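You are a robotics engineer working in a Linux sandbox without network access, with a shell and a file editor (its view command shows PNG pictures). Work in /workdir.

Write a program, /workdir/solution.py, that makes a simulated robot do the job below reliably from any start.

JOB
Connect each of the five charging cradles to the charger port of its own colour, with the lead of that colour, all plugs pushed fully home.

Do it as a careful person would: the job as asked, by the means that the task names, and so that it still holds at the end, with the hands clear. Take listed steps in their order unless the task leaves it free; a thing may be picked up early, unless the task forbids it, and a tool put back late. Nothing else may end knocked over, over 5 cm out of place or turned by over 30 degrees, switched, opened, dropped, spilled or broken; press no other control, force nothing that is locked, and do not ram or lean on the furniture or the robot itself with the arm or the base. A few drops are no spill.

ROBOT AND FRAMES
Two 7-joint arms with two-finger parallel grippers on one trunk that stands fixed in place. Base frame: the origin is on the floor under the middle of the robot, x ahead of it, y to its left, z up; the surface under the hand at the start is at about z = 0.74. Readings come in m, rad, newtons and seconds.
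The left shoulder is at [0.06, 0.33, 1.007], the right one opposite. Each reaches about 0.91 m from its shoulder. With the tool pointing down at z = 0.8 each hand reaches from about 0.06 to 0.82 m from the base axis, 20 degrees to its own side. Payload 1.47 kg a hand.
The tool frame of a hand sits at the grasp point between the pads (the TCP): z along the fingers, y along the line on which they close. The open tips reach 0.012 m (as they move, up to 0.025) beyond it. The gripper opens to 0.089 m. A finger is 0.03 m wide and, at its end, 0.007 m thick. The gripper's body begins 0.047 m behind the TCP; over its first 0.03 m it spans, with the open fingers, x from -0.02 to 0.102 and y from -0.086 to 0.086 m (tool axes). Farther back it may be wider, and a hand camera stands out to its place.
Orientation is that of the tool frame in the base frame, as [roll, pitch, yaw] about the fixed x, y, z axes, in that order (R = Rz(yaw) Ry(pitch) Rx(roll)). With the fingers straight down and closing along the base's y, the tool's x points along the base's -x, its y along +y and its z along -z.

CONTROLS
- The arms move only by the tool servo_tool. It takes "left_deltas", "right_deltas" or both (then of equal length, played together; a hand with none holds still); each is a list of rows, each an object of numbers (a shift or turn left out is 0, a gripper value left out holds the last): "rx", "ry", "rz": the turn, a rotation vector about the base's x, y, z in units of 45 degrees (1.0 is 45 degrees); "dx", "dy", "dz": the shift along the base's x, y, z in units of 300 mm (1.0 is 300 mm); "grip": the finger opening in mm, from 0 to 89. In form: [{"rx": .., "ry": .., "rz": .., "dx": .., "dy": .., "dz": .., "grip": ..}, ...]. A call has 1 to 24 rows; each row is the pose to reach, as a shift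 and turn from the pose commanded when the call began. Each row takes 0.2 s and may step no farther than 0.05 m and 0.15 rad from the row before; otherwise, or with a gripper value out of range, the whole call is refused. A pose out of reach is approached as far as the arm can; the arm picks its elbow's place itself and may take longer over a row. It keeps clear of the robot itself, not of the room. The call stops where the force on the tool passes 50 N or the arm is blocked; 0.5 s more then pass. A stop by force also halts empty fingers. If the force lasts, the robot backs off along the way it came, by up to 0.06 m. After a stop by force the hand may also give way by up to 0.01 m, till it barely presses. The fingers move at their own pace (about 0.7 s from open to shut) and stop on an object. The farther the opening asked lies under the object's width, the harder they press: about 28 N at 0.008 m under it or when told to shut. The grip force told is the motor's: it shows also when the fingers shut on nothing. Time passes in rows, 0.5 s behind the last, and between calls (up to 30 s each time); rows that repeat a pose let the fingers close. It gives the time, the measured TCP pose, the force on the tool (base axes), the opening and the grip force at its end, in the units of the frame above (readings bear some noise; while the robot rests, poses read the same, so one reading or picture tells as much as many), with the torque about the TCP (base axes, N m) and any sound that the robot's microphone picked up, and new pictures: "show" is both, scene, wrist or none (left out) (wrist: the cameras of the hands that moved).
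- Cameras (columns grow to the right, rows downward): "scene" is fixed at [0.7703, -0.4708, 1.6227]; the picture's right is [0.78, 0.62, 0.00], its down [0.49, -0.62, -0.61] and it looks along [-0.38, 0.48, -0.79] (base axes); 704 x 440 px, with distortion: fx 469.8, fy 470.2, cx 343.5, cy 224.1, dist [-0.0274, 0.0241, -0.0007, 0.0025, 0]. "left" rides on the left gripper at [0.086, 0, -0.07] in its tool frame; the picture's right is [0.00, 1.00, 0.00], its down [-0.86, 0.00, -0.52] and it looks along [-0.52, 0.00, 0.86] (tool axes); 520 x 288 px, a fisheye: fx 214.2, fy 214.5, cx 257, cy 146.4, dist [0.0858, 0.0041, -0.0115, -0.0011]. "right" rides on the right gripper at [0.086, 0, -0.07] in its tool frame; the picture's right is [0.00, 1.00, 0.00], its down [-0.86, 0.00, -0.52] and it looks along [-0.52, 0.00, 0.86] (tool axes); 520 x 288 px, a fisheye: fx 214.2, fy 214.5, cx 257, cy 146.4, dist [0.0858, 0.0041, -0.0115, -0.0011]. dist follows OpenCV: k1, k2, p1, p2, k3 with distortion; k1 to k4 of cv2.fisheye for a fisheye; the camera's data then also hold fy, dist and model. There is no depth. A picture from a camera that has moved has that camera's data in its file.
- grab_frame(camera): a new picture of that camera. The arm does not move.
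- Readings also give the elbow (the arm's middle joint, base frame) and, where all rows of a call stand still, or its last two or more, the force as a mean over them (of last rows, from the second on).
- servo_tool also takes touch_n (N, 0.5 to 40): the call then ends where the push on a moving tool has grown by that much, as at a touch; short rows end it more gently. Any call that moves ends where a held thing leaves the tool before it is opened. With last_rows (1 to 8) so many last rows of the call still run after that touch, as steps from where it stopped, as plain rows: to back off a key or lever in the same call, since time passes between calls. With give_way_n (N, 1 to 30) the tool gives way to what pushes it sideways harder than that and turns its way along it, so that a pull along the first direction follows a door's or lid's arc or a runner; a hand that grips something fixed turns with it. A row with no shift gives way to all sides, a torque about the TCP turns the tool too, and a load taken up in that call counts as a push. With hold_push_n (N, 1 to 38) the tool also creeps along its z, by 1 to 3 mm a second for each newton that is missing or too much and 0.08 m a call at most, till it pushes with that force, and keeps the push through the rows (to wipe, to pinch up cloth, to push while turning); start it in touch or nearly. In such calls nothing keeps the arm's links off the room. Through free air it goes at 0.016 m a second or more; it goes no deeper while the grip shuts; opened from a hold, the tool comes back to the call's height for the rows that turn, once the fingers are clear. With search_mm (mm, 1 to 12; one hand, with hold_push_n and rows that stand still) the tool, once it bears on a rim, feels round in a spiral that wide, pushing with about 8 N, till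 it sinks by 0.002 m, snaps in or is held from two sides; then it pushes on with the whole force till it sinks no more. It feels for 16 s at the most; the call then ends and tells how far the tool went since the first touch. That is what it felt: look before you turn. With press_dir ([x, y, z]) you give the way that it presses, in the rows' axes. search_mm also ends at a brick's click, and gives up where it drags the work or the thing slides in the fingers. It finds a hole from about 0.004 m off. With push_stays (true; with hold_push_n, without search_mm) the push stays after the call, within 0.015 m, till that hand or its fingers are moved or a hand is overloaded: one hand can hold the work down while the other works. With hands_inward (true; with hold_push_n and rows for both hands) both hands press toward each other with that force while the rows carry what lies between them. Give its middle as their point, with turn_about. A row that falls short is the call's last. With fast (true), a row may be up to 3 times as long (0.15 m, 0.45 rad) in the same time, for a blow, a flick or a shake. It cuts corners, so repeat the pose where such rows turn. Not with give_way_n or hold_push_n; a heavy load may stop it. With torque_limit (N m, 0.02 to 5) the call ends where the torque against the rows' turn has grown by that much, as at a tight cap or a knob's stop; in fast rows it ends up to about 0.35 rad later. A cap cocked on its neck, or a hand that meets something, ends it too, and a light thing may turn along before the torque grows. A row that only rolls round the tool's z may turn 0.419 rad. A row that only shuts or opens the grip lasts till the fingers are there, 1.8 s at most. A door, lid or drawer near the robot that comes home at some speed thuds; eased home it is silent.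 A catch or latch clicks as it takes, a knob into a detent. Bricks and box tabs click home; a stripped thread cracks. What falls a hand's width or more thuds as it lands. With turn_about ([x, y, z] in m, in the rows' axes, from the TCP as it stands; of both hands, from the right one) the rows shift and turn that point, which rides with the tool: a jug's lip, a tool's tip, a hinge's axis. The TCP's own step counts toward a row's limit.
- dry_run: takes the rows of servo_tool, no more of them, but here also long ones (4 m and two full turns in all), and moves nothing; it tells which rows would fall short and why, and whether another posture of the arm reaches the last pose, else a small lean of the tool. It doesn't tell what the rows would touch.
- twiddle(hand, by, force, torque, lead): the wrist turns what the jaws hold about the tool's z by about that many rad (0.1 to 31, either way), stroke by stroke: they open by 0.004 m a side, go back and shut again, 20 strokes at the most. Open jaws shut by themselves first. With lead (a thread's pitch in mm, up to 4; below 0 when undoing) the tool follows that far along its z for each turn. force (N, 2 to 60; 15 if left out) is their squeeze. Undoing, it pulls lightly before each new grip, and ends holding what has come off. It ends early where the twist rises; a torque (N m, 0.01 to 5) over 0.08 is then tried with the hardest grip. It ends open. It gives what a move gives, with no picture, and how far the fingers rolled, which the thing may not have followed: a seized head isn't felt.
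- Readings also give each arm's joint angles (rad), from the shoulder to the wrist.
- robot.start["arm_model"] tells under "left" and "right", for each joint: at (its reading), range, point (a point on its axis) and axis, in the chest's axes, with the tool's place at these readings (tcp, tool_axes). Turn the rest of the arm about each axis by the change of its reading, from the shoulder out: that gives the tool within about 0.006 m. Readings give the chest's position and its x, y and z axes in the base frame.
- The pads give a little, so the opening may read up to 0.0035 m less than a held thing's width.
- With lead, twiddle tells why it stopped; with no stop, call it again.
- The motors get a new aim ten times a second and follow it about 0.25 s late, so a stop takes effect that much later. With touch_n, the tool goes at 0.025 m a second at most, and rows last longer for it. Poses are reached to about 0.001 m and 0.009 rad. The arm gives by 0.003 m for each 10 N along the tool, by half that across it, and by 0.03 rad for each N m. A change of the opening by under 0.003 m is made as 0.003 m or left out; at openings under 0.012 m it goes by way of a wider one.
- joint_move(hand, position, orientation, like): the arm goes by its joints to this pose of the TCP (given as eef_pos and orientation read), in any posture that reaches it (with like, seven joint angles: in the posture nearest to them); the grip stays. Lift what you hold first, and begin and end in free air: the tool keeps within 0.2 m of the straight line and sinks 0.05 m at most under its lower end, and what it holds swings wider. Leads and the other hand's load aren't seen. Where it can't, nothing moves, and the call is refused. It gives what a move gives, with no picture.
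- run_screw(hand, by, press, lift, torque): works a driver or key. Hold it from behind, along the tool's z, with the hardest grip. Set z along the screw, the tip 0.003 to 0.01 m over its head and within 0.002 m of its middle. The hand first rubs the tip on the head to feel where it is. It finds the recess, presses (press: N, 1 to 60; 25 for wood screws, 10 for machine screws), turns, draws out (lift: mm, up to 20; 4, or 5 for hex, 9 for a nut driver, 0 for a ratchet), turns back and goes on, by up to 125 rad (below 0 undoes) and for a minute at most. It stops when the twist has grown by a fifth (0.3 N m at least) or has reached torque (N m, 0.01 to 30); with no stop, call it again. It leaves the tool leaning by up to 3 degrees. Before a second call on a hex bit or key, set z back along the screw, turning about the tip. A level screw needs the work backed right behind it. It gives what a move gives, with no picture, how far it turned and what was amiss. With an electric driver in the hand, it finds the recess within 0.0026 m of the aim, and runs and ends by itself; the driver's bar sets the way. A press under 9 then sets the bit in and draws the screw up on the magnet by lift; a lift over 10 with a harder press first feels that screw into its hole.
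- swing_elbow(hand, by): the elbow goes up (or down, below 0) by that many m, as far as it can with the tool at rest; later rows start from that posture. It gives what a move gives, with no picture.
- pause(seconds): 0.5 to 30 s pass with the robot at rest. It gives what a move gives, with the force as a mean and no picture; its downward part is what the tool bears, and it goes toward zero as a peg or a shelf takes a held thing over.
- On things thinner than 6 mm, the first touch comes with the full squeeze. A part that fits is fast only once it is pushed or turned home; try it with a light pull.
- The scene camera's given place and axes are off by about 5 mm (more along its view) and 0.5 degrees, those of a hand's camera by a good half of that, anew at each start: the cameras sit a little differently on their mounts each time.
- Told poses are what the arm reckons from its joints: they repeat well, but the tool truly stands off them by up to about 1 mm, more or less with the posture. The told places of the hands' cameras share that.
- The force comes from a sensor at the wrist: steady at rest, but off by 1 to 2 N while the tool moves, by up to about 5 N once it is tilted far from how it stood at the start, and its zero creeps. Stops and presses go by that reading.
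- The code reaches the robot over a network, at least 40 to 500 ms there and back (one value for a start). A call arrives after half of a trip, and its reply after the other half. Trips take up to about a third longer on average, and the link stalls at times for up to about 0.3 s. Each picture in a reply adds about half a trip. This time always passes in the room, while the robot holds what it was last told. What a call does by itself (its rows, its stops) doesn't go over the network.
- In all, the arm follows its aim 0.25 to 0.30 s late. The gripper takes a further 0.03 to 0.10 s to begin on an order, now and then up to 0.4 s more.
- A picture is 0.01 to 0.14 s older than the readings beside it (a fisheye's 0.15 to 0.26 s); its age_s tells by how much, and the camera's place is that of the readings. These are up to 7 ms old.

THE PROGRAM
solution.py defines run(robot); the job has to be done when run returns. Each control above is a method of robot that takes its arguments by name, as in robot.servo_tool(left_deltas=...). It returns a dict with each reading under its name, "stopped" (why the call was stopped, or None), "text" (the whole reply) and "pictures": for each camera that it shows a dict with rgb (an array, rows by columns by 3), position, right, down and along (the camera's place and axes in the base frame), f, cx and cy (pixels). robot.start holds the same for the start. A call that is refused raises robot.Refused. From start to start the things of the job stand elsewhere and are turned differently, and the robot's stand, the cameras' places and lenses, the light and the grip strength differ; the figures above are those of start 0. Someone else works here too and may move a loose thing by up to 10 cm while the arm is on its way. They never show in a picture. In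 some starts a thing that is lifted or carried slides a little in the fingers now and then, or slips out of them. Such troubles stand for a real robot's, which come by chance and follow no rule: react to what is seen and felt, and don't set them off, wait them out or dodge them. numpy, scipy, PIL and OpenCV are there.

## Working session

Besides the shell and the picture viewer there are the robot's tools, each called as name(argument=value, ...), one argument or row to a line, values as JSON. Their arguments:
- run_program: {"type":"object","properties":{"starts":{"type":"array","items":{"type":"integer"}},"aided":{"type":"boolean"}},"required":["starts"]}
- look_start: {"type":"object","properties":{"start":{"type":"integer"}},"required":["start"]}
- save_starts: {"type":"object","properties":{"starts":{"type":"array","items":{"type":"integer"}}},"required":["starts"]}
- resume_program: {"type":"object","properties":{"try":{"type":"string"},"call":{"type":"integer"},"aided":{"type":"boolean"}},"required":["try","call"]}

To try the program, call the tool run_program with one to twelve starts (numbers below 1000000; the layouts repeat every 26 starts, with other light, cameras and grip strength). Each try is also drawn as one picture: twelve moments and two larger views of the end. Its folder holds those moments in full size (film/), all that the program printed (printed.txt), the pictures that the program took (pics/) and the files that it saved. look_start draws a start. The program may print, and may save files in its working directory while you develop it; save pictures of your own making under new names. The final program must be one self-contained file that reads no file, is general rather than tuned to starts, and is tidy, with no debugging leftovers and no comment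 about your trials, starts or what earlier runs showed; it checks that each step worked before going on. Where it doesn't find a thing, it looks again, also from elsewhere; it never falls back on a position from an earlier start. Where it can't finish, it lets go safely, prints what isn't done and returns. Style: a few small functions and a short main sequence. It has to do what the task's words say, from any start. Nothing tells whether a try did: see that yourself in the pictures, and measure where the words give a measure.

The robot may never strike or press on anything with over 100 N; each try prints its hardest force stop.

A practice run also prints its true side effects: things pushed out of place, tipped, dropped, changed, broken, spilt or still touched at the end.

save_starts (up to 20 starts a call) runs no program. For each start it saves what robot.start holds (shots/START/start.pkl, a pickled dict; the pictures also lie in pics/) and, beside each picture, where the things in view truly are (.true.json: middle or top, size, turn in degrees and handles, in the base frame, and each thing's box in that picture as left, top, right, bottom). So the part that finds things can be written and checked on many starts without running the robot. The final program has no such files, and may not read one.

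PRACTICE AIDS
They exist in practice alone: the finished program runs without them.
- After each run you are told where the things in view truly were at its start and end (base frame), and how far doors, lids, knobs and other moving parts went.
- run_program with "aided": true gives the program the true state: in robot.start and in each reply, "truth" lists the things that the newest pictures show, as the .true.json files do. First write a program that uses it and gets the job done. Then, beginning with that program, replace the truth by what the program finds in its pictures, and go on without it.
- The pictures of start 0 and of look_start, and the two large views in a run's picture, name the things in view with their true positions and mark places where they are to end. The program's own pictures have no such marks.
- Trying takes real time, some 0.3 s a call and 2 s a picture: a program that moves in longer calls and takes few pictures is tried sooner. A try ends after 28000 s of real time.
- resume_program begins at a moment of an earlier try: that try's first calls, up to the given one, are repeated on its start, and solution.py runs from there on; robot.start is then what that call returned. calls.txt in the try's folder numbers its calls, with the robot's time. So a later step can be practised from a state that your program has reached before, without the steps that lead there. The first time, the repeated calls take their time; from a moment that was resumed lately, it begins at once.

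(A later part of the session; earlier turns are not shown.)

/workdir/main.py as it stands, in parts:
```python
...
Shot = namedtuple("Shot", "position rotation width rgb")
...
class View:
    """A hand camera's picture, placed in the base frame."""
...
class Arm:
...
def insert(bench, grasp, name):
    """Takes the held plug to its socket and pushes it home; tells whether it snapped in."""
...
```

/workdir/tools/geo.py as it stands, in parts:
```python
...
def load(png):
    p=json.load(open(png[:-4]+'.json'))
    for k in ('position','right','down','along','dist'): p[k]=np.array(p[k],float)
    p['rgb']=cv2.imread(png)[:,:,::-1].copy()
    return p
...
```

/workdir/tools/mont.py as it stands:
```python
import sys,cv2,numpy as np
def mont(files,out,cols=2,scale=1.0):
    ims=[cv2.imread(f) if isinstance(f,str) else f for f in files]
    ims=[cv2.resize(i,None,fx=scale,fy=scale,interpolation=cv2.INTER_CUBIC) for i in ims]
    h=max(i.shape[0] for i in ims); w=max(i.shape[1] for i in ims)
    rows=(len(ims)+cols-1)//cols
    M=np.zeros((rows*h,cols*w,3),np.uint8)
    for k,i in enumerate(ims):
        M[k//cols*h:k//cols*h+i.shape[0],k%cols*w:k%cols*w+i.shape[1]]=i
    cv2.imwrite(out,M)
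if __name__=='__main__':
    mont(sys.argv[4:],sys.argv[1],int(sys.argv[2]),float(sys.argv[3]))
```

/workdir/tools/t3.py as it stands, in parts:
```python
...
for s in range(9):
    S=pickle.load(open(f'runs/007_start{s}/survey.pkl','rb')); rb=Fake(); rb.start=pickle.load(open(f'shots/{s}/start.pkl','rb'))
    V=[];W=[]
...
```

```bash
cd /workdir; grep -v -E ' (face|hole|sockets|mount) ' runs/009_start0/log.txt | cut -c1-330
```

```text
 101.6 #88 plugs green ['(0.5718 0.1216 -21d q0.87)', '(0.5514 0.0786 -23d q0.86)'] | TRUE (0.5723 0.1208 0.746 -19d t90) (0.5521 0.0781 0.746 -22d t90)
 101.6 #88 MOVE ('green', 'port') (0.5514 0.0786 -23d q0.86) 0.142 True
 109.5 #92 inspect right ['(0.5725 0.1209 -19d q0.89)', '(0.5518 0.0777 -21d q0.93)'] | TRUE (0.5723 0.1208 0.746 -19d t90) (0.5521 0.0781 0.746 -22d t90)
 109.5 #92 clutter 16 (42, 0.079)
 127.9 #104 pick left tilt 0.0 yaw -21.0 back 0.07900000000000001 flip False off [0.1 0.4 1. ] w 0.0029 F [0.2 0.2 0.6] | INHAND [-1.  30.6 -0.4] dyaw -12 tilt 88 [0.4888 0.1357 0.746 ]
 127.9 #104 spot [0.59401789 0.178      0.746     ]
 143.5 #108 carry True [0.5368 0.1783 0.8411] w 0.0029 F [ 0.2 -0.8  0.5] | INHAND [  6.  -12.6 -60.9] dyaw 64 tilt 30 [0.5607 0.1657 0.76  ]
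 147.7 #109   STOP stopped in row 9 (left hand): the force on the tool changed by as much as was asked; the commanded pose now lies on the row's line, as far along as the tool got
 147.7 #110 lay [0.5015 0.1787 0.7767] w 0.0029 F [-0.3 -0.1  0.9] | INHAND [ -2.9  -4.2 -10.5] dyaw -35 tilt 90 [0.5166 0.1745 0.746 ]
 188.0 #138 plugs green ['(0.5810 0.1378 -29d q0.73)'] | TRUE (0.5610 0.1499 0.746 -175d t90) (0.5561 0.1435 0.747 133d t90)
 188.0 #138 MOVE ('green', 'cradle') (0.5810 0.1378 -29d q0.73) 0.212 True
 191.6 #141 inspect left ['(0.5746 0.1239 -49d q0.79)', '(0.5863 0.1482 -15d q0.76)'] | TRUE (0.5610 0.1499 0.746 -175d t90) (0.5561 0.1435 0.747 133d t90)
 195.2 #144 inspect left ['(0.5748 0.1243 -49d q0.77)', '(0.5861 0.1481 -15d q0.71)'] | TRUE (0.5610 0.1499 0.746 -175d t90) (0.5561 0.1435 0.747 133d t90)
 195.2 #144 clutter 298 (4, 0.029)
 203.0 #148   STOP stopped in row 4 (left hand): the force on the tool changed by as much as was asked; the commanded pose now lies on the row's line, as far along as the tool got
 203.0 #149 pick left tilt 0.0 yaw -12.0 back 0.029 flip False off [ 0.8  0.1 11.5] w 0.0244 F [ 0.  -0.2  1. ] | INHAND [ -0.2 -12.6 -10. ] dyaw 145 tilt 90 [0.5561 0.1435 0.747 ]
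 213.0 #158 plugs green ['(0.5851 0.1491 -14d q0.75)', '(0.5691 0.1219 -56d q0.69)'] | TRUE (0.5693 0.1389 0.746 -111d t91) (0.5535 0.1416 0.747 125d t90)
 213.0 #158 MOVE ('green', 'port') (0.5691 0.1219 -56d q0.69) 0.142 True
 219.6 #162 inspect right ['(0.5686 0.1198 -57d q0.88)', '(0.5859 0.1476 -14d q0.83)'] | TRUE (0.5693 0.1389 0.746 -111d t91) (0.5535 0.1416 0.747 125d t90)
 219.6 #162 clutter 268 (2, 0.029)
 234.7 #170   STOP stopped in row 4 (left hand): the force on the tool changed by as much as was asked; the commanded pose now lies on the row's line, as far along as the tool got
 234.7 #171 pick left tilt 0.0 yaw -50.0 back 0.029 flip False off [ 0.2 -0.2 11.4] w 0.0267 F [-0.3 -0.5  0.8] | INHAND [ 2.  -2.3 -9.9] dyaw 175 tilt 90 [0.5535 0.1416 0.747 ]
 245.1 #180 plugs green ['(0.5851 0.1490 -14d q0.73)', '(0.5692 0.1218 -57d q0.72)'] | TRUE (0.5679 0.1395 0.746 -118d t90) (0.5535 0.1416 0.747 125d t90)
 245.1 #180 MOVE ('green', 'port') (0.5692 0.1218 -57d q0.72) 0.142 True
 251.7 #184 inspect right ['(0.5685 0.1194 -57d q0.88)', '(0.5861 0.1474 -14d q0.82)'] | TRUE (0.5679 0.1395 0.746 -118d t90) (0.5535 0.1416 0.747 125d t90)
 251.7 #184 clutter 257 (1, 0.029)
 269.8 #194   STOP stopped in row 3 (left hand): the force on the tool changed by as much as was asked; the commanded pose now lies on the row's line, as far along as the tool got
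 269.8 #195 pick left tilt 0.0 yaw -50.0 back 0.029 flip False off [ 0.2  0.1 11.4] w 0.0264 F [-0.1 -0.4  0.6] | INHAND [ 2.  -2.5 -9.9] dyaw 175 tilt 89 [0.5535 0.1416 0.747 ]
 280.6 #204 plugs green ['(0.5851 0.1487 -14d q0.73)', '(0.5694 0.1221 -56d q0.70)'] | TRUE (0.5612 0.1490 0.746 -171d t90) (0.5535 0.1416 0.747 125d t89)
 280.6 #204 MOVE ('green', 'port') (0.5694 0.1221 -56d q0.70) 0.142 True
 287.1 #208 inspect right ['(0.5859 0.1474 -15d q0.80)', '(0.5685 0.1199 -56d q0.86)'] | TRUE (0.5612 0.1490 0.746 -171d t90) (0.5535 0.1416 0.747 125d t89)
 287.1 #208 clutter 272 (1, 0.029)
 301.3 #216   STOP stopped in row 3 (left hand): the force on the tool changed by as much as was asked; the commanded pose now lies on the row's line, as far along as the tool got
 301.3 #217 pick left tilt 0.0 yaw -50.0 back 0.029 flip False off [-0.2 -0.4 11.2] w 0.0264 F [ 0.2 -0.5  0.9] | INHAND [ 2.3 -1.5 -9.7] dyaw 175 tilt 89 [0.5535 0.1416 0.747 ]
 312.3 #226 plugs green ['(0.5694 0.1223 -56d q0.72)', '(0.5851 0.1493 -13d q0.71)'] | TRUE (0.5612 0.1487 0.746 -170d t90) (0.5535 0.1416 0.747 125d t89)
 312.3 #226 MOVE ('green', 'port') (0.5694 0.1223 -56d q0.72) 0.142 True
 320.0 #230 inspect right ['(0.5860 0.1472 -15d q0.83)', '(0.5686 0.1200 -56d q0.86)'] | TRUE (0.5612 0.1487 0.746 -170d t90) (0.5535 0.1416 0.747 125d t89)
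 320.0 #230 clutter 268 (1, 0.029)
 339.6 #241   STOP stopped in row 3 (left hand): the force on the tool changed by as much as was asked; the commanded pose now lies on the row's line, as far along as the tool got
 339.6 #242 pick left tilt 0.0 yaw -50.0 back 0.029 flip False off [ 0.1 -1.2 11.4] w 0.0255 F [ 0.4 -0.9  0.6] | INHAND [ 1.5 -1.1 -9.9] dyaw 175 tilt 89 [0.5535 0.1416 0.747 ]
 350.2 #251 plugs green ['(0.5848 0.1488 -14d q0.73)', '(0.5689 0.1221 -56d q0.72)'] | TRUE (0.5612 0.1485 0.746 -169d t90) (0.5535 0.1416 0.747 125d t89)
 350.2 #251 MOVE ('green', 'port') (0.5689 0.1221 -56d q0.72) 0.142 True
 356.5 #255 inspect right ['(0.5857 0.1473 -15d q0.83)', '(0.5684 0.1202 -56d q0.86)'] | TRUE (0.5612 0.1485 0.746 -169d t90) (0.5535 0.1416 0.747 125d t89)
 356.5 #255 clutter 270 (1, 0.029)
 368.9 #261   STOP stopped in row 4 (left hand): the force on the tool changed by as much as was asked; the commanded pose now lies on the row's line, as far along as the tool got
 368.9 #262 pick left tilt 0.0 yaw -50.0 back 0.029 flip False off [-0.3 -0.  11.2] w 0.0264 F [ 0.  -1.1  0.8] | INHAND [ 2.9 -1.5 -9.7] dyaw 175 tilt 89 [0.5535 0.1416 0.747 ]
 379.4 #271 plugs green ['(0.5849 0.1489 -14d q0.70)', '(0.5693 0.1229 -56d q0.67)'] | TRUE (0.5611 0.1492 0.746 -172d t90) (0.5535 0.1416 0.747 125d t89)
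 379.4 #271 MOVE ('green', 'port') (0.5693 0.1229 -56d q0.67) 0.142 True
 385.5 #275 inspect right ['(0.5856 0.1468 -15d q0.83)', '(0.5682 0.1202 -56d q0.85)'] | TRUE (0.5611 0.1492 0.746 -172d t90) (0.5535 0.1416 0.747 125d t89)
 385.5 #275 clutter 286 (1, 0.029)
 403.5 #285   STOP stopped in row 4 (left hand): the force on the tool changed by as much as was asked; the commanded pose now lies on the row's line, as far along as the tool got
 403.5 #286 pick left tilt 0.0 yaw -50.0 back 0.029 flip False off [-0.2 -0.1 11.2] w 0.0255 F [ 0.  -0.8  1.1] | INHAND [ 3.  -1.4 -9.7] dyaw 175 tilt 89 [0.5535 0.1416 0.747 ]
 414.0 #295 plugs green ['(0.5691 0.1223 -56d q0.72)', '(0.5851 0.1484 -15d q0.72)'] | TRUE (0.5612 0.1485 0.746 -169d t90) (0.5535 0.1416 0.747 125d t89)
 414.0 #295 MOVE ('green', 'port') (0.5691 0.1223 -56d q0.72) 0.142 True
 420.4 #299 inspect right ['(0.5855 0.1467 -15d q0.82)', '(0.5680 0.1200 -56d q0.85)'] | TRUE (0.5612 0.1485 0.746 -169d t90) (0.5535 0.1416 0.747 125d t89)
 420.4 #299 clutter 273 (1, 0.029)
 436.0 #307   STOP stopped in row 3 (left hand): the force on the tool changed by as much as was asked; the commanded pose now lies on the row's line, as far along as the tool got
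 436.0 #308 pick left tilt 0.0 yaw -50.0 back 0.029 flip False off [ 0.6 -0.2 11.6] w 0.0264 F [ 0.1 -0.8  0.5] | INHAND [  2.2  -2.3 -10.1] dyaw 176 tilt 89 [0.5534 0.1415 0.747 ]
 446.4 #317 plugs green ['(0.5692 0.1226 -56d q0.71)', '(0.5848 0.1488 -14d q0.70)'] | TRUE (0.5612 0.1487 0.746 -170d t90) (0.5534 0.1415 0.747 126d t89)
 446.4 #317 MOVE ('green', 'port') (0.5692 0.1226 -56d q0.71) 0.142 True
 453.2 #321 inspect right ['(0.5858 0.1466 -15d q0.80)', '(0.5686 0.1200 -56d q0.87)'] | TRUE (0.5612 0.1487 0.746 -170d t90) (0.5534 0.1415 0.747 126d t89)
 453.2 #321 clutter 279 (1, 0.029)
 467.6 #329   STOP stopped in row 3 (left hand): the force on the tool changed by as much as was asked; the commanded pose now lies on the row's line, as far along as the tool got
 467.6 #330 pick left tilt 0.0 yaw -50.0 back 0.029 flip False off [ 0.7 -0.2 11.5] w 0.0255 F [ 0.3 -0.6  0.5] | INHAND [ 1.8 -2.5 -9.9] dyaw 176 tilt 89 [0.5534 0.1415 0.747 ]
 478.9 #339 plugs black ['(0.5216 0.0694 -50d q0.88)', '(0.4987 0.0254 -35d q0.83)'] | TRUE (0.5215 0.0662 0.746 -49d t90) (0.4984 0.0262 0.746 -37d t90)
 478.9 #339 MOVE ('black', 'cradle') (0.4987 0.0254 -35d q0.83) -0.02 True
 484.7 #343 inspect right ['(0.5217 0.0659 -49d q0.89)', '(0.4987 0.0261 -37d q0.91)'] | TRUE (0.5215 0.0662 0.746 -49d t90) (0.4984 0.0262 0.746 -37d t90)
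 484.7 #343 clutter 0 (0, 0.029)
 496.2 #351 pick right tilt 0.0 yaw -37.0 back 0 flip False off [-0.2  0.8  0.6] w 0.0119 F [ 0.3 -0.2  0.3] | INHAND [ 0.9  0.2 -0.5] dyaw 1 tilt 90 [0.4995 0.0264 0.746 ]
 511.4 #354 carry True [ 0.5883 -0.205   0.8407] w 0.0119 F [0.2 0.2 0.1] | INHAND [ 0.8  0.1 -0.6] dyaw 0 tilt 89 [ 0.607 -0.205  0.82 ]
 516.1 #357 aim ('black', 'cradle') 0 0 | INHAND [ 1.5 -0.3  0. ] dyaw -0 tilt 90 [ 0.648 -0.205  0.776]
 523.2 #363 push True 10.2 [(0.0, [0.6336, -0.205, 0.7963]), (4.1, 2.1, False), (8.2, 1.1, False), (11.6, 2.0, False), (7.7, 4.5, True)] F [-10.2  -2.9   3.1] end [ 0.6438 -0.2052  0.7968]
 535.2 #373 plugs black ['(0.5209 0.1098 39d q0.86)', '(0.4926 0.0859 52d q0.50)'] | TRUE (0.5211 0.1092 0.746 39d t90) (0.6630 -0.2050 0.776 0d t90)
 535.2 #373 MOVE ('black', 'port') (0.5209 0.1098 39d q0.86) 0.05 True
 540.4 #377 inspect left ['(0.5206 0.1077 39d q0.70)'] | TRUE (0.5211 0.1092 0.746 39d t90) (0.6630 -0.2050 0.776 0d t90)
 540.4 #377 clutter 71 (100, 0.049)
 549.9 #382   STOP stopped in row 5 (left hand): the force on the tool changed by as much as was asked; the commanded pose now lies on the row's line, as far along as the tool got
 549.9 #383 pick left tilt 0.0 yaw 48.0 back 0.049 flip False off [-0.1 -0.1  2.9] w 0.0241 F [ 0.3 -0.2  1.7] | INHAND [11.5 10.  -2.4] dyaw -91 tilt 88 [0.4825 0.0921 0.746 ]
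 561.3 #392 plugs black ['(0.5205 0.1099 38d q0.81)'] | TRUE (0.5211 0.1092 0.746 39d t90) (0.6630 -0.2050 0.776 0d t90)
 561.3 #392 MOVE ('black', 'port') (0.5205 0.1099 38d q0.81) 0.05 True
 567.1 #396 inspect left ['(0.5204 0.1079 40d q0.67)'] | TRUE (0.5211 0.1092 0.746 39d t90) (0.6630 -0.2050 0.776 0d t90)
 567.1 #396 clutter 77 (104, 0.049)
 576.5 #401   STOP stopped in row 5 (left hand): the force on the tool changed by as much as was asked; the commanded pose now lies on the row's line, as far along as the tool got
 576.5 #402 pick left tilt 0.0 yaw 49.0 back 0.049 flip False off [ 0.3 -0.2  2.7] w 0.0235 F [ 0.2 -0.3  1.5] | INHAND [11.7 10.3 -2.2] dyaw -91 tilt 88 [0.4827 0.0923 0.746 ]
 588.4 #411 plugs black ['(0.5207 0.1093 39d q0.79)'] | TRUE (0.5211 0.1092 0.746 39d t90) (0.6630 -0.2050 0.776 0d t90)
 588.4 #411 MOVE ('black', 'port') (0.5207 0.1093 39d q0.79) 0.05 True
 594.9 #415 inspect left ['(0.5202 0.1075 40d q0.72)', '(0.4598 0.0485 -131d q0.51)'] | TRUE (0.5211 0.1092 0.746 39d t90) (0.6630 -0.2050 0.776 0d t90)
 594.9 #415 clutter 71 (101, 0.049)
 606.9 #422   STOP stopped in row 5 (left hand): the force on the tool changed by as much as was asked; the commanded pose now lies on the row's line, as far along as the tool got
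 606.9 #423 pick left tilt 0.0 yaw 49.0 back 0.049 flip False off [0.5 0.2 3. ] w 0.0244 F [ 0.  -0.4  1.2] | INHAND [10.8 11.2 -2.5] dyaw -92 tilt 88 [0.4815 0.0921 0.746 ]
 618.9 #432 plugs black ['(0.5200 0.1101 40d q0.81)'] | TRUE (0.5200 0.1094 0.746 40d t90) (0.6630 -0.2050 0.776 0d t90)
 618.9 #432 MOVE ('black', 'port') (0.5200 0.1101 40d q0.81) 0.05 True
 625.5 #436 inspect left ['(0.5193 0.1077 40d q0.68)'] | TRUE (0.5200 0.1094 0.746 40d t90) (0.6630 -0.2050 0.776 0d t90)
 625.5 #436 clutter 79 (113, 0.049)
 636.9 #443   STOP stopped in row 5 (left hand): the force on the tool changed by as much as was asked; the commanded pose now lies on the row's line, as far along as the tool got
 636.9 #444 pick left tilt 0.0 yaw 49.0 back 0.049 flip False off [ 0.6 -0.   3.1] w 0.0235 F [ 0.  -0.4  1.8] | INHAND [11.8 11.  -2.6] dyaw -91 tilt 88 [0.4817 0.0923 0.746 ]
 647.2 #453 plugs black ['(0.5194 0.1096 40d q0.83)'] | TRUE (0.5198 0.1095 0.746 41d t90) (0.6630 -0.2050 0.776 0d t90)
 647.2 #453 MOVE ('black', 'port') (0.5194 0.1096 40d q0.83) 0.05 True
 652.9 #457 inspect left ['(0.5190 0.1072 41d q0.69)', '(0.4595 0.0479 -130d q0.50)'] | TRUE (0.5198 0.1095 0.746 41d t90) (0.6630 -0.2050 0.776 0d t90)
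 652.9 #457 clutter 93 (112, 0.049)
 664.1 #464   STOP stopped in row 5 (left hand): the force on the tool changed by as much as was asked; the commanded pose now lies on the row's line, as far along as the tool got
 664.1 #465 pick left tilt 0.0 yaw 49.0 back 0.049 flip False off [0.5 0.2 3. ] w 0.0235 F [-0.7 -0.8  2. ] | INHAND [12.1 10.9 -2.5] dyaw -92 tilt 88 [0.4815 0.0921 0.746 ]
 674.4 #474 plugs black ['(0.5189 0.1095 40d q0.80)'] | TRUE (0.5198 0.1095 0.746 41d t90) (0.6630 -0.2050 0.776 0d t90)
 674.4 #474 MOVE ('black', 'port') (0.5189 0.1095 40d q0.80) 0.05 True
 680.7 #478 inspect left ['(0.5188 0.1073 41d q0.69)', '(0.4594 0.0472 -130d q0.50)'] | TRUE (0.5198 0.1095 0.746 41d t90) (0.6630 -0.2050 0.776 0d t90)
 680.7 #478 clutter 88 (116, 0.049)
 690.1 #483   STOP stopped in row 5 (left hand): the force on the tool changed by as much as was asked; the commanded pose now lies on the row's line, as far along as the tool got
 690.1 #484 pick left tilt 0.0 yaw 49.0 back 0.049 flip False off [ 0.7 -0.3  2.9] w 0.0244 F [-0.2 -0.9  1.4] | INHAND [12.6 11.5 -2.4] dyaw -91 tilt 88 [0.4817 0.0923 0.746 ]
 702.0 #493 plugs black ['(0.5188 0.1095 40d q0.83)'] | TRUE (0.5198 0.1095 0.746 41d t90) (0.6630 -0.2050 0.776 0d t90)
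 702.0 #493 MOVE ('black', 'port') (0.5188 0.1095 40d q0.83) 0.05 True
 707.5 #497 inspect left ['(0.5186 0.1074 41d q0.69)', '(0.4595 0.0473 -130d q0.52)'] | TRUE (0.5198 0.1095 0.746 41d t90) (0.6630 -0.2050 0.776 0d t90)
 707.5 #497 clutter 85 (116, 0.044)
 721.2 #507 pick left tilt 0.0 yaw 47.0 back 0.044000000000000004 flip False off [ 0.6 -0.3  2.6] w 0.0244 F [ 0.6 -0.3  4.1] | INHAND [ 6.8 12.6 -1.1] dyaw -91 tilt 87 [0.4814 0.092  0.747 ]
 731.6 #516 plugs black ['(0.5187 0.1092 40d q0.79)'] | TRUE (0.5198 0.1095 0.746 41d t90) (0.6630 -0.2050 0.776 0d t90)
 731.6 #516 MOVE ('black', 'port') (0.5187 0.1092 40d q0.79) 0.05 True
 738.0 #520 inspect left ['(0.5184 0.1075 41d q0.70)', '(0.4597 0.0480 -130d q0.52)'] | TRUE (0.5198 0.1095 0.746 41d t90) (0.6630 -0.2050 0.776 0d t90)
 738.0 #520 clutter 91 (114, 0.049)
 747.3 #525   STOP stopped in row 5 (left hand): the force on the tool changed by as much as was asked; the commanded pose now lies on the row's line, as far along as the tool got
 747.3 #526 pick left tilt 0.0 yaw 50.0 back 0.049 flip False off [0.5 0.5 2.7] w 0.0244 F [ 0.  -0.4  2.1] | INHAND [11.9 10.8 -1.2] dyaw -93 tilt 87 [0.4814 0.092  0.747 ]
 758.5 #535 plugs black ['(0.5185 0.1096 40d q0.85)'] | TRUE (0.5198 0.1095 0.746 41d t90) (0.6630 -0.2050 0.776 0d t90)
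< truncated lines 122-276 >
...6 83d q0.91)', '(0.4374 0.2291 33d q0.82)'] | TRUE (0.4298 0.2625 0.746 -11d t91) (0.4131 0.2206 0.751 -174d t78)
1713.3 #1100 MOVE ('green', 'port') (0.4374 0.2291 33d q0.82) 0.142 True
1721.2 #1104 inspect right ['(0.4192 0.2769 83d q0.87)', '(0.4383 0.2294 28d q0.77)'] | TRUE (0.4298 0.2625 0.746 -11d t91) (0.4131 0.2206 0.751 -174d t78)
1721.2 #1104 clutter 109 (0, 0.029)
1735.5 #1110   STOP stopped in row 5 (left hand): the force on the tool changed by as much as was asked; the commanded pose now lies on the row's line, as far along as the tool got
1735.5 #1111 pick left tilt 0.0 yaw 28.0 back 0.029 flip False off [ 0.8 -1.   2.8] w 0.0241 F [ 0.6 -0.1  1.9] | INHAND [1.6 5.3 1.6] dyaw 164 tilt 81 [0.4123 0.2203 0.75  ]
1745.0 #1120 plugs green ['(0.4195 0.2770 83d q0.92)', '(0.4366 0.2294 32d q0.84)'] | TRUE (0.4298 0.2630 0.747 -9d t93) (0.4123 0.2201 0.750 -167d t81)
1745.0 #1120 MOVE ('green', 'port') (0.4366 0.2294 32d q0.84) 0.142 True
1752.3 #1124 inspect right ['(0.4196 0.2769 82d q0.87)', '(0.4378 0.2297 27d q0.76)'] | TRUE (0.4298 0.2630 0.747 -9d t93) (0.4123 0.2201 0.750 -167d t81)
1752.3 #1124 clutter 104 (0, 0.029)
1765.1 #1130   STOP stopped in row 5 (left hand): the force on the tool changed by as much as was asked; the commanded pose now lies on the row's line, as far along as the tool got
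1765.1 #1131 pick left tilt 0.0 yaw 30.0 back 0.029 flip False off [-0.1  0.4  2.9] w 0.0235 F [ 0.4 -0.3  2.3] | INHAND [2.2 2.1 1.5] dyaw 163 tilt 81 [0.4123 0.2201 0.75  ]
1775.7 #1140 plugs green ['(0.4196 0.2768 83d q0.91)', '(0.4371 0.2297 31d q0.86)'] | TRUE (0.4298 0.2630 0.747 -9d t93) (0.4123 0.2201 0.750 -167d t81)
1775.7 #1140 MOVE ('green', 'port') (0.4371 0.2297 31d q0.86) 0.142 True
1782.2 #1144 inspect right ['(0.4197 0.2769 82d q0.87)', '(0.4379 0.2298 27d q0.76)'] | TRUE (0.4298 0.2630 0.747 -9d t93) (0.4123 0.2201 0.750 -167d t81)
1782.2 #1144 clutter 107 (0, 0.029)
1796.8 #1152   STOP stopped in row 5 (left hand): the force on the tool changed by as much as was asked; the commanded pose now lies on the row's line, as far along as the tool got
1796.8 #1153 pick left tilt 0.0 yaw 30.0 back 0.029 flip False off [ 0.1 -0.7  2.8] w 0.0241 F [0.5 0.1 1.7] | INHAND [2.2 3.1 1.7] dyaw 163 tilt 81 [0.4123 0.2201 0.75  ]
1806.8 #1162 plugs green ['(0.4195 0.2777 83d q0.91)', '(0.4373 0.2295 34d q0.81)'] | TRUE (0.4298 0.2625 0.746 -11d t91) (0.4131 0.2202 0.751 -172d t79)
1806.8 #1162 MOVE ('green', 'port') (0.4373 0.2295 34d q0.81) 0.142 True
1814.1 #1166 inspect right ['(0.4193 0.2768 83d q0.87)', '(0.4383 0.2292 28d q0.76)'] | TRUE (0.4298 0.2625 0.746 -11d t91) (0.4131 0.2202 0.751 -172d t79)
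1814.1 #1166 clutter 101 (0, 0.029)
1827.9 #1172   STOP stopped in row 5 (left hand): the force on the tool changed by as much as was asked; the commanded pose now lies on the row's line, as far along as the tool got
1827.9 #1173 pick left tilt 0.0 yaw 31.0 back 0.029 flip False off [-0.  -0.2  3. ] w 0.0235 F [0.1 0.3 1.6] | INHAND [3.  3.5 1.5] dyaw 162 tilt 81 [0.4133 0.2201 0.75  ]
1838.6 #1182 plugs green ['(0.4195 0.2768 83d q0.91)', '(0.4371 0.2282 35d q0.81)'] | TRUE (0.4281 0.2583 0.746 -31d t90) (0.4131 0.2202 0.751 -172d t78)
1838.6 #1182 MOVE ('green', 'port') (0.4371 0.2282 35d q0.81) 0.142 True
1845.9 #1186 inspect right ['(0.4192 0.2765 83d q0.87)', '(0.4380 0.2289 29d q0.77)'] | TRUE (0.4281 0.2583 0.746 -31d t90) (0.4131 0.2202 0.751 -172d t78)
1845.9 #1186 clutter 99 (0, 0.029)
1864.5 #1196   STOP stopped in row 5 (left hand): the force on the tool changed by as much as was asked; the commanded pose now lies on the row's line, as far along as the tool got
1864.5 #1197 pick left tilt 0.0 yaw 29.0 back 0.029 flip False off [ 0.4 -0.5  2.8] w 0.0241 F [0.4 0.  1.5] | INHAND [1.8 4.4 1.7] dyaw 164 tilt 81 [0.4123 0.2191 0.75  ]
1875.4 #1206 plugs green ['(0.4193 0.2769 83d q0.90)', '(0.4368 0.2284 34d q0.81)'] | TRUE (0.4284 0.2587 0.746 -29d t90) (0.4132 0.2200 0.751 -171d t79)
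1875.4 #1206 MOVE ('green', 'port') (0.4368 0.2284 34d q0.81) 0.142 True
1882.6 #1210 inspect right ['(0.4195 0.2765 83d q0.87)', '(0.4384 0.2287 29d q0.75)'] | TRUE (0.4284 0.2587 0.746 -29d t90) (0.4132 0.2200 0.751 -171d t79)
1882.6 #1210 clutter 100 (0, 0.029)
1902.2 #1221   STOP stopped in row 5 (left hand): the force on the tool changed by as much as was asked; the commanded pose now lies on the row's line, as far along as the tool got
1902.2 #1222 pick left tilt 0.0 yaw 29.0 back 0.029 flip False off [0.3 0.6 2.8] w 0.0235 F [0.5 0.  1.4] | INHAND [0.8 3.1 1.7] dyaw 166 tilt 81 [0.4124 0.2186 0.75  ]
1912.5 #1231 plugs black ['(0.4341 0.1436 99d q0.71)', '(0.6520 0.3036 120d q0.53)'] | TRUE (0.4305 0.1448 0.748 101d t87) (0.6630 -0.2050 0.776 0d t90)
1912.5 #1231 MOVE ('black', 'port') (0.4341 0.1436 99d q0.71) 0.05 True
1919.5 #1235 inspect left ['(0.4336 0.1452 104d q0.62)'] | TRUE (0.4305 0.1448 0.748 101d t87) (0.6630 -0.2050 0.776 0d t90)
1919.5 #1235 clutter 128 (0, 0.054)
1928.1 #1240   STOP stopped in row 5 (left hand): the force on the tool changed by as much as was asked; the commanded pose now lies on the row's line, as far along as the tool got
1928.1 #1241 pick left tilt 0.0 yaw 107.0 back 0.054000000000000006 flip False off [-0.  -0.2  3. ] w 0.0244 F [ 0.8 -0.6  1.3] | INHAND [ 54.7 -22.9   1.5] dyaw -14 tilt 99 [0.4483 0.151  0.75  ]
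1940.0 #1250 plugs black ['(0.4477 0.1485 90d q0.78)'] | TRUE (0.4448 0.1500 0.748 91d t85) (0.6630 -0.2050 0.776 0d t90)
1940.0 #1250 MOVE ('black', 'port') (0.4477 0.1485 90d q0.78) 0.05 True
1947.4 #1254 inspect left ['(0.4477 0.1489 97d q0.62)'] | TRUE (0.4448 0.1500 0.748 91d t85) (0.6630 -0.2050 0.776 0d t90)
1947.4 #1254 clutter 117 (0, 0.064)
1957.7 #1261 pick left tilt 0.0 yaw 103.0 back 0.064 flip False off [-0.1  0.2  0.6] w 0.0029 F [ 1.2 -0.6  0. ] | INHAND [64.8 -9.4  1.8] dyaw -11 tilt 85 [0.4445 0.151  0.748 ]
1957.7 #1261 spot [0.55801789 0.01       0.746     ]
1969.8 #1266 carry True [0.5172 0.0107 0.841 ] w 0.0029 F [ 1.2 -0.8 -0.1] | INHAND [ 39.8  -0.7 -43.8] dyaw 0 tilt 21 [0.575 0.01  0.777]
1974.5 #1267   STOP stopped in row 9 (left hand): the force on the tool changed by as much as was asked; the commanded pose now lies on the row's line, as far along as the tool got
1974.5 #1268 lay [0.4761 0.0102 0.7683] w 0.0029 F [ 1.8 -0.8  0.8] | INHAND [65.  -1.7 -2.2] dyaw 0 tilt 90 [0.559 0.008 0.746]
1985.3 #1277 plugs black ['(0.5376 0.0439 48d q0.85)'] | TRUE (0.5385 0.0429 0.747 43d t86) (0.6630 -0.2050 0.776 0d t90)
1985.3 #1277 MOVE ('black', 'port') (0.5376 0.0439 48d q0.85) 0.05 True
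1991.4 #1281 inspect left ['(0.5391 0.0389 39d q0.69)'] | TRUE (0.5385 0.0429 0.747 43d t86) (0.6630 -0.2050 0.776 0d t90)
1991.4 #1281 clutter 0 (0, 0.029)
2000.2 #1287 pick left tilt 0.0 yaw 39.0 back 0 flip False off [-0.3  0.2 -0.1] w 0.0119 F [ 1.4 -0.7  0.1] | INHAND [ 1.8 -0.   0.1] dyaw -0 tilt 88 [0.5401 0.0402 0.746 ]
2007.4 #1290 carry True [0.5897 0.0506 0.8408] w 0.0119 F [ 1.4 -0.8 -0.1] | INHAND [ 2.2 -0.6  0.5] dyaw 0 tilt 89 [0.61  0.05  0.821]
2013.9 #1295 aim ('black', 'port') 0 0 | INHAND [ 2.2 -0.3  0.9] dyaw -1 tilt 88 [0.649  0.0498 0.777 ]
2020.9 #1301 push True 9.7 [(0.4, [0.6328, 0.0502, 0.7963]), (4.0, 1.5, False), (7.2, 1.5, False), (11.7, 2.1, False), (7.4, 3.3, True)] F [-10.6   5.4   2.9] end [0.6425 0.0503 0.7963]
2032.3 #1311 plugs red ['(0.5797 0.1412 -72d q0.80)', '(0.5146 0.1888 160d q0.53)', '(0.5893 0.1985 38d q0.50)'] | TRUE (0.5900 0.1933 0.749 -3d t86) (0.5712 0.1644 0.747 107d t93)
2032.3 #1311 MOVE ('red', 'port') (0.5797 0.1412 -72d q0.80) 0.086 True
2037.9 #1315 inspect left ['(0.5796 0.1400 -72d q0.84)'] | TRUE (0.5900 0.1933 0.749 -3d t86) (0.5712 0.1644 0.747 107d t93)
2037.9 #1315 clutter 61 (0, 0.034)
2052.8 #1322   STOP stopped in row 3 (left hand): the force on the tool changed by as much as was asked; the commanded pose now lies on the row's line, as far along as the tool got
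2052.8 #1323 pick left tilt 0.0 yaw 108.0 back 0.034 flip True off [-0.   0.  11.7] w 0.0235 F [ 1.7 -0.1  1.4] | INHAND [ -8.3 -27.1 -11.3] dyaw -110 tilt 89 [0.59   0.1955 0.746 ]
2064.7 #1332 plugs red ['(0.5809 0.1421 -69d q0.82)', '(0.5862 0.1973 3d q0.64)', '(0.5328 0.2296 52d q0.54)'] | TRUE (0.5900 0.1968 0.748 -1d t86) (0.5713 0.1641 0.747 111d t93)
2064.7 #1332 MOVE ('red', 'port') (0.5809 0.1421 -69d q0.82) 0.086 True
2070.0 #1336 inspect left ['(0.5813 0.1406 -69d q0.84)', '(0.5909 0.1965 0d q0.72)', '(0.5839 0.1972 4d q0.59)'] | TRUE (0.5900 0.1968 0.748 -1d t86) (0.5713 0.1641 0.747 111d t93)
2070.0 #1336 clutter 65 (2, 0.029)
2078.3 #1340   STOP stopped in row 3 (left hand): the force on the tool changed by as much as was asked; the commanded pose now lies on the row's line, as far along as the tool got
2078.3 #1341 pick left tilt 0.0 yaw -47.0 back 0.029 flip False off [ 0.3 -0.3 11.2] w 0.0304 F [ 1.2 -0.2  1.3] | INHAND [ 0.9 -7.3 -7.7] dyaw 159 tilt 98 [0.5701 0.1641 0.749 ]
2089.7 #1350 plugs red ['(0.5818 0.1422 -68d q0.81)', '(0.5874 0.1972 3d q0.60)', '(0.5332 0.2296 52d q0.53)'] | TRUE (0.5900 0.1965 0.748 -2d t86) (0.5711 0.1641 0.747 112d t93)
2089.7 #1350 MOVE ('red', 'port') (0.5818 0.1422 -68d q0.81) 0.086 True
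2095.1 #1354 inspect left ['(0.5817 0.1407 -68d q0.84)', '(0.5906 0.1959 -1d q0.73)', '(0.5840 0.1966 3d q0.58)'] | TRUE (0.5900 0.1965 0.748 -2d t86) (0.5711 0.1641 0.747 112d t93)
2095.1 #1354 clutter 63 (3, 0.029)
2104.9 #1358   STOP stopped in row 4 (left hand): the force on the tool changed by as much as was asked; the commanded pose now lies on the row's line, as far along as the tool got
2104.9 #1359 pick left tilt 0.0 yaw -47.0 back 0.029 flip False off [ 0.6  0.7 11.3] w 0.0307 F [ 1.6 -0.7  1.1] | INHAND [ 1.1 -7.2 -7.8] dyaw 161 tilt 99 [0.5707 0.1649 0.749 ]
2115.6 #1368 plugs red ['(0.5816 0.1421 -69d q0.81)'] | TRUE (0.5900 0.1963 0.748 -3d t86) (0.5713 0.1641 0.747 111d t93)
2115.6 #1368 MOVE ('red', 'port') (0.5816 0.1421 -69d q0.81) 0.086 True
2120.9 #1372 inspect left ['(0.5815 0.1405 -68d q0.83)', '(0.5906 0.1956 -1d q0.73)'] | TRUE (0.5900 0.1963 0.748 -3d t86) (0.5713 0.1641 0.747 111d t93)
2120.9 #1372 clutter 63 (2, 0.029)
2128.4 #1376   STOP stopped in row 4 (left hand): the force on the tool changed by as much as was asked; the commanded pose now lies on the row's line, as far along as the tool got
2128.4 #1377 pick left tilt 0.0 yaw -47.0 back 0.029 flip False off [ 0.9  0.1 11.3] w 0.0307 F [ 1.4 -0.2  1.5] | INHAND [ 1.1 -6.4 -8.8] dyaw 161 tilt 97 [0.5717 0.1649 0.748 ]
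2138.7 #1386 plugs red ['(0.5824 0.1423 -67d q0.82)'] | TRUE (0.5890 0.1953 0.748 -3d t86) (0.5719 0.1640 0.747 113d t94)
2138.7 #1386 MOVE ('red', 'port') (0.5824 0.1423 -67d q0.82) 0.086 True
2144.1 #1390 inspect left ['(0.5826 0.1412 -66d q0.83)', '(0.5902 0.1959 -1d q0.73)'] | TRUE (0.5890 0.1953 0.748 -3d t86) (0.5719 0.1640 0.747 113d t94)
2144.1 #1390 clutter 66 (2, 0.029)
2156.5 #1399   STOP stopped in row 3 (left hand): the force on the tool changed by as much as was asked; the commanded pose now lies on the row's line, as far along as the tool got
2156.5 #1400 pick left tilt 0.0 yaw -47.0 back 0.029 flip False off [ 0.1  0.4 11.2] w 0.0304 F [ 1.  -0.5  1.2] | INHAND [ 2.3 -5.4 -9.7] dyaw 168 tilt 94 [0.5721 0.165  0.747 ]
2166.8 #1409 plugs red ['(0.5835 0.1433 -63d q0.79)'] | TRUE (0.5880 0.1939 0.748 -5d t86) (0.5713 0.1647 0.747 116d t93)
2166.8 #1409 MOVE ('red', 'port') (0.5835 0.1433 -63d q0.79) 0.086 True
2171.8 #1413 inspect left ['(0.5838 0.1414 -63d q0.83)'] | TRUE (0.5880 0.1939 0.748 -5d t86) (0.5713 0.1647 0.747 116d t93)
2171.8 #1413 clutter 70 (1, 0.029)
2179.1 #1417   STOP stopped in row 4 (left hand): the force on the tool changed by as much as was asked; the commanded pose now lies on the row's line, as far along as the tool got
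2179.1 #1418 pick left tilt 0.0 yaw -47.0 back 0.029 flip False off [ 0.7  0.4 11.2] w 0.0287 F [ 1.5 -0.7  0.8] | INHAND [ 1.8 -5.1 -9.7] dyaw 168 tilt 95 [0.5721 0.165  0.747 ]
2189.8 #1427 plugs red ['(0.5820 0.1432 -66d q0.80)'] | TRUE (0.5880 0.1939 0.748 -5d t86) (0.5707 0.1639 0.747 114d t92)
2189.8 #1427 MOVE ('red', 'port') (0.5820 0.1432 -66d q0.80) 0.086 True
2195.0 #1431 inspect left ['(0.5823 0.1411 -65d q0.84)'] | TRUE (0.5880 0.1939 0.748 -5d t86) (0.5707 0.1639 0.747 114d t92)
2195.0 #1431 clutter 67 (3, 0.029)
2206.3 #1439   STOP stopped in row 3 (left hand): the force on the tool changed by as much as was asked; the commanded pose now lies on the row's line, as far along as the tool got
2206.3 #1440 pick left tilt 0.0 yaw -47.0 back 0.029 flip False off [ 0.4  0.5 11.2] w 0.0296 F [ 1.7 -0.4  0.8] | INHAND [ 2.5 -4.6 -8.7] dyaw 168 tilt 95 [0.5723 0.1651 0.748 ]
2217.0 #1449 plugs red ['(0.5826 0.1423 -65d q0.82)'] | TRUE (0.5890 0.1961 0.748 -4d t86) (0.5715 0.1638 0.747 115d t93)
2217.0 #1449 MOVE ('red', 'port') (0.5826 0.1423 -65d q0.82) 0.086 True
2222.1 #1453 inspect left ['(0.5826 0.1412 -65d q0.83)', '(0.5902 0.1954 -2d q0.73)'] | TRUE (0.5890 0.1961 0.748 -4d t86) (0.5715 0.1638 0.747 115d t93)
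2222.1 #1453 clutter 66 (4, 0.029)
2229.3 #1457   STOP stopped in row 3 (left hand): the force on the tool changed by as much as was asked; the commanded pose now lies on the row's line, as far along as the tool got
2229.3 #1458 pick left tilt 0.0 yaw -47.0 back 0.029 flip False off [ 0.1  0.  11.4] w 0.0293 F [ 1.3 -0.9  1.6] | INHAND [  2.5  -5.2 -10. ] dyaw 167 tilt 95 [0.5715 0.1643 0.747 ]
2240.2 #1467 plugs red ['(0.5833 0.1433 -64d q0.81)'] | TRUE (0.5890 0.1949 0.748 -5d t86) (0.5713 0.1647 0.747 116d t93)
2240.2 #1467 MOVE ('red', 'port') (0.5833 0.1433 -64d q0.81) 0.086 True
2245.3 #1471 inspect left ['(0.5831 0.1414 -64d q0.84)'] | TRUE (0.5890 0.1949 0.748 -5d t86) (0.5713 0.1647 0.747 116d t93)
2245.3 #1471 clutter 68 (1, 0.029)
2252.4 #1475   STOP stopped in row 3 (left hand): the force on the tool changed by as much as was asked; the commanded pose now lies on the row's line, as far along as the tool got
2252.4 #1476 pick left tilt 0.0 yaw -47.0 back 0.029 flip False off [ 0.7  0.8 11.1] w 0.0296 F [ 1.3 -0.8  1.1] | INHAND [ 2.4 -5.3 -9.6] dyaw 169 tilt 95 [0.5721 0.165  0.747 ]
2262.8 #1485 plugs red ['(0.5819 0.1430 -66d q0.81)', '(0.5532 0.1994 176d q0.56)'] | TRUE (0.5900 0.1959 0.748 -5d t86) (0.5707 0.1639 0.746 114d t92)
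2262.8 #1485 MOVE ('red', 'port') (0.5819 0.1430 -66d q0.81) 0.086 True
2268.1 #1489 inspect left ['(0.5815 0.1412 -66d q0.83)', '(0.5904 0.1956 -3d q0.74)'] | TRUE (0.5900 0.1959 0.748 -5d t86) (0.5707 0.1639 0.746 114d t92)
2268.1 #1489 clutter 66 (7, 0.029)
2277.6 #1495   STOP stopped in row 4 (left hand): the force on the tool changed by as much as was asked; the commanded pose now lies on the row's line, as far along as the tool got
2277.6 #1496 pick left tilt 0.0 yaw -47.0 back 0.029 flip False off [ 0.5  0.2 11.2] w 0.0299 F [ 1.2 -0.6  1. ] | INHAND [ 3.1 -5.2 -9.8] dyaw 165 tilt 95 [0.5719 0.1645 0.747 ]
```

```bash
cd /workdir; cat > tools/sh.py <<'E'
import sys,pickle,glob; sys.path.insert(0,'/workdir'); sys.path.insert(0,'/workdir/tools')
import main as m, numpy as np, cv2
from mont import mont
m.log=lambda *a,**k:None
np.set_printoptions(suppress=True,linewidth=200,legacy='1.25')
class Fake: pass
_c={}
def view(run,n):
    run=glob.glob(f'/workdir/runs/{run}')[0]
    if run not in _c:
        rb=Fake(); rb.start=pickle.load(open(run+'/start.pkl','rb')); _c[run]={h:m.Arm(rb,h).camera for h in ('left','right')}
    name,pl,ax,sh,tr=pickle.load(open(f'{run}/shot{n:04d}.pkl','rb'))
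    cam=_c[run][name]; cam.place,cam.axes=pl,ax
    v=m.View(cam,m.Shot(*sh[:3],np.float32(sh[3]))); v.truth=tr; v.name=name; v.shot=sh; return v
def shots(run): return sorted(int(f[-8:-4]) for f in glob.glob(f'/workdir/runs/{run}/shot*.pkl'))
def rgb(v,n=''):
    i=v.rgb[:,:,::-1].astype(np.uint8).copy(); cv2.putText(i,f'{n} {v.name[0]}',(5,280),0,0.6,(255,255,255),2); return i
def maps(v): return np.clip(np.stack([v.colours[c] for c in m.COLOURS],-1)@np.array([[0,0,255],[0,255,0],[255,60,0],[0,255,255],[255,255,255.]]),0,255).astype(np.uint8)
if __name__=='__main__':
    run=sys.argv[1]; mode=sys.argv[2]; S=shots(run); o=[]
    for a in sys.argv[3:]:
        n=min(S,key=lambda s:abs(s-int(a))); v=view(run,n); o.append(rgb(v,n))
        if 'm' in mode: o.append(maps(v))
    mont(o,'/workdir/v/a.png',int(mode[0]),{'2':1.5,'3':1.15,'4':0.9}[mode[0]])
E
python tools/sh.py 009_start0 4m 88 92 113 141 373 377 1231 1315; grep -c . runs/009_start2/log.txt; grep -E ' (MOVE|clutter|pick|push|lay|carry|heard)' runs/009_start2/log.txt | cut -c1-150 | head -50
```

```text
399
 100.5 #76 MOVE ('green', 'cradle') (0.6192 0.0702 9d q0.84) 0.046 True
 107.4 #80 clutter 0 (0, 0.029)
 117.6 #86 pick left tilt 0.0 yaw 11.0 back 0 flip False off [ 0.9 -0.   0.2] w 0.0122 F [-0.4  0.4  0.2] | INHAND [-0.5  0.3 -0.2] dyaw 0 tilt 91 [0.
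 128.7 #89 carry True [0.6382 0.2093 0.8415] w 0.0122 F [-0.2 -0.1 -0.1] | INHAND [-0.2 -0.3 -0.3] dyaw -0 tilt 90 [0.656 0.209 0.821]
 142.6 #98 push True 9.9 [(0.2, [0.685, 0.2101, 0.796]), (3.5, 2.1, False), (8.5, 1.0, False), (10.8, 2.1, False), (8.3, 3.8, True)] F [-11.8   2.5   
 155.7 #108 MOVE ('green', 'port') (0.6363 0.0061 -12d q0.79) -0.024 True
 161.9 #112 clutter 0 (0, 0.029)
 177.1 #123 pick right tilt 6.0 yaw -9.0 back 0 flip False off [ 0.  -0.3 -0.4] w 0.0122 F [ 0.4 -0.3 -0.1] | INHAND [ 2.7 -0.2  0.5] dyaw -1 tilt 90 
 183.7 #126 carry True [ 0.6316 -0.0212  0.8425] w 0.0122 F [ 0.  -0.1 -0.2] | INHAND [ 2.9 -0.8  0.1] dyaw 0 tilt 89 [ 0.655 -0.022  0.821]
 197.8 #135 push True 9.5 [(0.3, [0.6804, -0.0211, 0.7975]), (3.3, 1.3, False), (7.1, 1.2, False), (11.2, 2.3, False), (8.0, 4.4, True)] F [-9.7 -1.9 
 211.0 #145 MOVE ('black', 'port') (0.6305 -0.0929 -42d q0.84) -0.136 True
 222.0 #149 clutter 0 (0, 0.029)
 233.0 #155 pick left tilt 6.0 yaw -42.0 back 0 flip False off [0.4 0.4 0.1] w 0.0122 F [-0.6  0.1  0.4] | INHAND [ 2.1  0.8 -0.1] dyaw 1 tilt 90 [ 0.
 243.3 #158 carry True [0.6352 0.0494 0.8425] w 0.0122 F [-0.6 -0.2  0.1] | INHAND [2.2 0.7 1.1] dyaw 0 tilt 90 [0.658 0.05  0.822]
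 257.1 #167 push True 9.6 [(0.5, [0.6808, 0.0493, 0.7974]), (3.0, 1.0, False), (7.9, 1.6, False), (11.2, 1.9, False), (8.1, 4.4, True)] F [-10.8   2.8
 272.4 #177 MOVE ('black', 'cradle') (0.5826 -0.1202 -61d q0.85) -0.206 True
 278.5 #180 clutter 0 (0, 0.029)
 287.9 #186 pick right tilt 0.0 yaw -62.0 back 0 flip False off [ 0.1 -0.1 -0.3] w 0.0122 F [-0.2 -0.3  0. ] | INHAND [2.9 0.3 0.3] dyaw -0 tilt 91 [ 
 297.9 #189 carry True [ 0.6356 -0.2038  0.8418] w 0.0122 F [-0.6  0.2 -0.5] | INHAND [ 2.3 -1.2 -0.6] dyaw -0 tilt 91 [ 0.656 -0.205  0.821]
 311.8 #198 push True 9.5 [(0.4, [0.6825, -0.204, 0.7954]), (3.3, 1.2, False), (6.8, 2.5, False), (10.8, 0.9, False), (7.7, 4.3, True)] F [-9.6 -0.1  
 323.6 #208 MOVE ('red', 'cradle') (0.6855 0.2236 0d q0.79) 0.156 True
 328.5 #211 clutter 78 (0, 0.029)
 341.0 #219 pick left tilt 0.0 yaw 0.0 back 0.029 flip False off [ 0.  -0.1  0.4] w 0.0076 F [0.  0.4 0.2] | INHAND [23.5  0.8  0.1] dyaw 1 tilt 90 [0
 355.2 #224 carry True [0.5085 0.13   0.8411] w 0.0076 F [-0.1  0.4  0.2] | INHAND [24.5  1.4  0.1] dyaw 1 tilt 90 [0.551  0.1312 0.821 ]
 359.8 #226 lay [0.48   0.1298 0.7675] w 0.0076 F [ 0.4 -0.1  0.4] | INHAND [24.   0.5  0.7] dyaw 1 tilt 90 [0.522  0.1302 0.748 ]
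 371.4 #235 MOVE ('red', 'cradle') (0.6754 0.1773 6d q0.85) 0.156 True
 382.0 #242 clutter 29 (0, 0.084)
 391.5 #248 pick left tilt 0.0 yaw 3.0 back 0.084 flip False off [-0.1 -0.5 -0.4] w 0.0027 F [-0.2  0.1  0. ] | INHAND [79.4 -2.7  0.9] dyaw -2 tilt 9
 405.6 #252 carry True [0.5721 0.219  0.8402] w 0.0023 F [-0.3  0.  -0.5] | INHAND [ 43.8 -18.1 -59. ] dyaw -58 tilt 27 [0.6339 0.201  0.761 ]
 410.2 #254 lay [0.5325 0.217  0.7675] w 0.0019 F [0.1 0.1 0. ] | INHAND [66.7 11.9 -0.3] dyaw 89 tilt 94 [0.6172 0.229  0.747 ]
 421.8 #263 MOVE ('red', 'port') (0.4736 0.0838 -76d q0.92) 0.086 True
 429.1 #267 clutter 0 (0, 0.029)
 439.1 #273 pick right tilt 0.0 yaw -76.0 back 0 flip False off [-0.3  0.2  0.2] w 0.0122 F [ 0.  -0.1 -0.1] | INHAND [-7.6 14.1 -0.2] dyaw 79 tilt 90
 445.2 #276 carry False [0.4914 0.0978 0.8424] w 0.0122 F [-0.1 -0.2 -0.7] | INHAND [-6.2 12.7  0. ] dyaw 70 tilt 91 [0.508  0.0919 0.822 ]
 449.6 #278 lay [0.4907 0.0974 0.7673] w 0.0122 F [ 0.1 -0.1 -0.1] | INHAND [-15.4  12.6   0. ] dyaw 116 tilt 91 [0.5034 0.1    0.747 ]
 462.4 #287 MOVE ('red', 'cradle') (0.6315 0.2155 0d q0.78) 0.156 True
 466.5 #290 clutter 0 (0, 0.029)
 478.2 #298 pick left tilt 0.0 yaw 0.0 back 0 flip False off [ 0.1 -0.2 -0.3] w 0.0122 F [0.2 0.1 0.5] | INHAND [-17.5  13.7   0.3] dyaw 94 tilt 91 [0
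 490.9 #301 carry True [0.638  0.4    0.8414] w 0.0122 F [ 0.4 -0.2 -0.2] | INHAND [-12.7  12.2   0.9] dyaw 70 tilt 91 [0.6434 0.4122 0.822 ]
 507.7 #312 push True 8.6 [(0.0, [0.6892, 0.3995, 0.7958]), (3.5, 1.6, False), (7.3, 1.3, False), (11.2, 1.8, False), (9.3, 3.8, True)] F [-13.5  -1.3
 520.3 #322 MOVE ('red', 'port') (0.5007 0.1304 -93d q0.92) 0.086 True
 527.9 #326 clutter 1 (0, 0.029)
 543.1 #336 MOVE ('red', 'port') (0.5013 0.1308 -93d q0.92) 0.086 True
 550.8 #340 clutter 1 (0, 0.029)
 566.0 #350 MOVE ('red', 'port') (0.5014 0.1309 -93d q0.92) 0.086 True
 574.6 #354 clutter 5 (0, 0.029)
 590.0 #364 MOVE ('red', 'port') (0.5013 0.1312 -93d q0.90) 0.086 True
 598.1 #368 clutter 0 (0, 0.029)
 613.2 #378 MOVE ('red', 'port') (0.5013 0.1313 -93d q0.92) 0.086 True
 621.2 #382 clutter 1 (0, 0.029)
```

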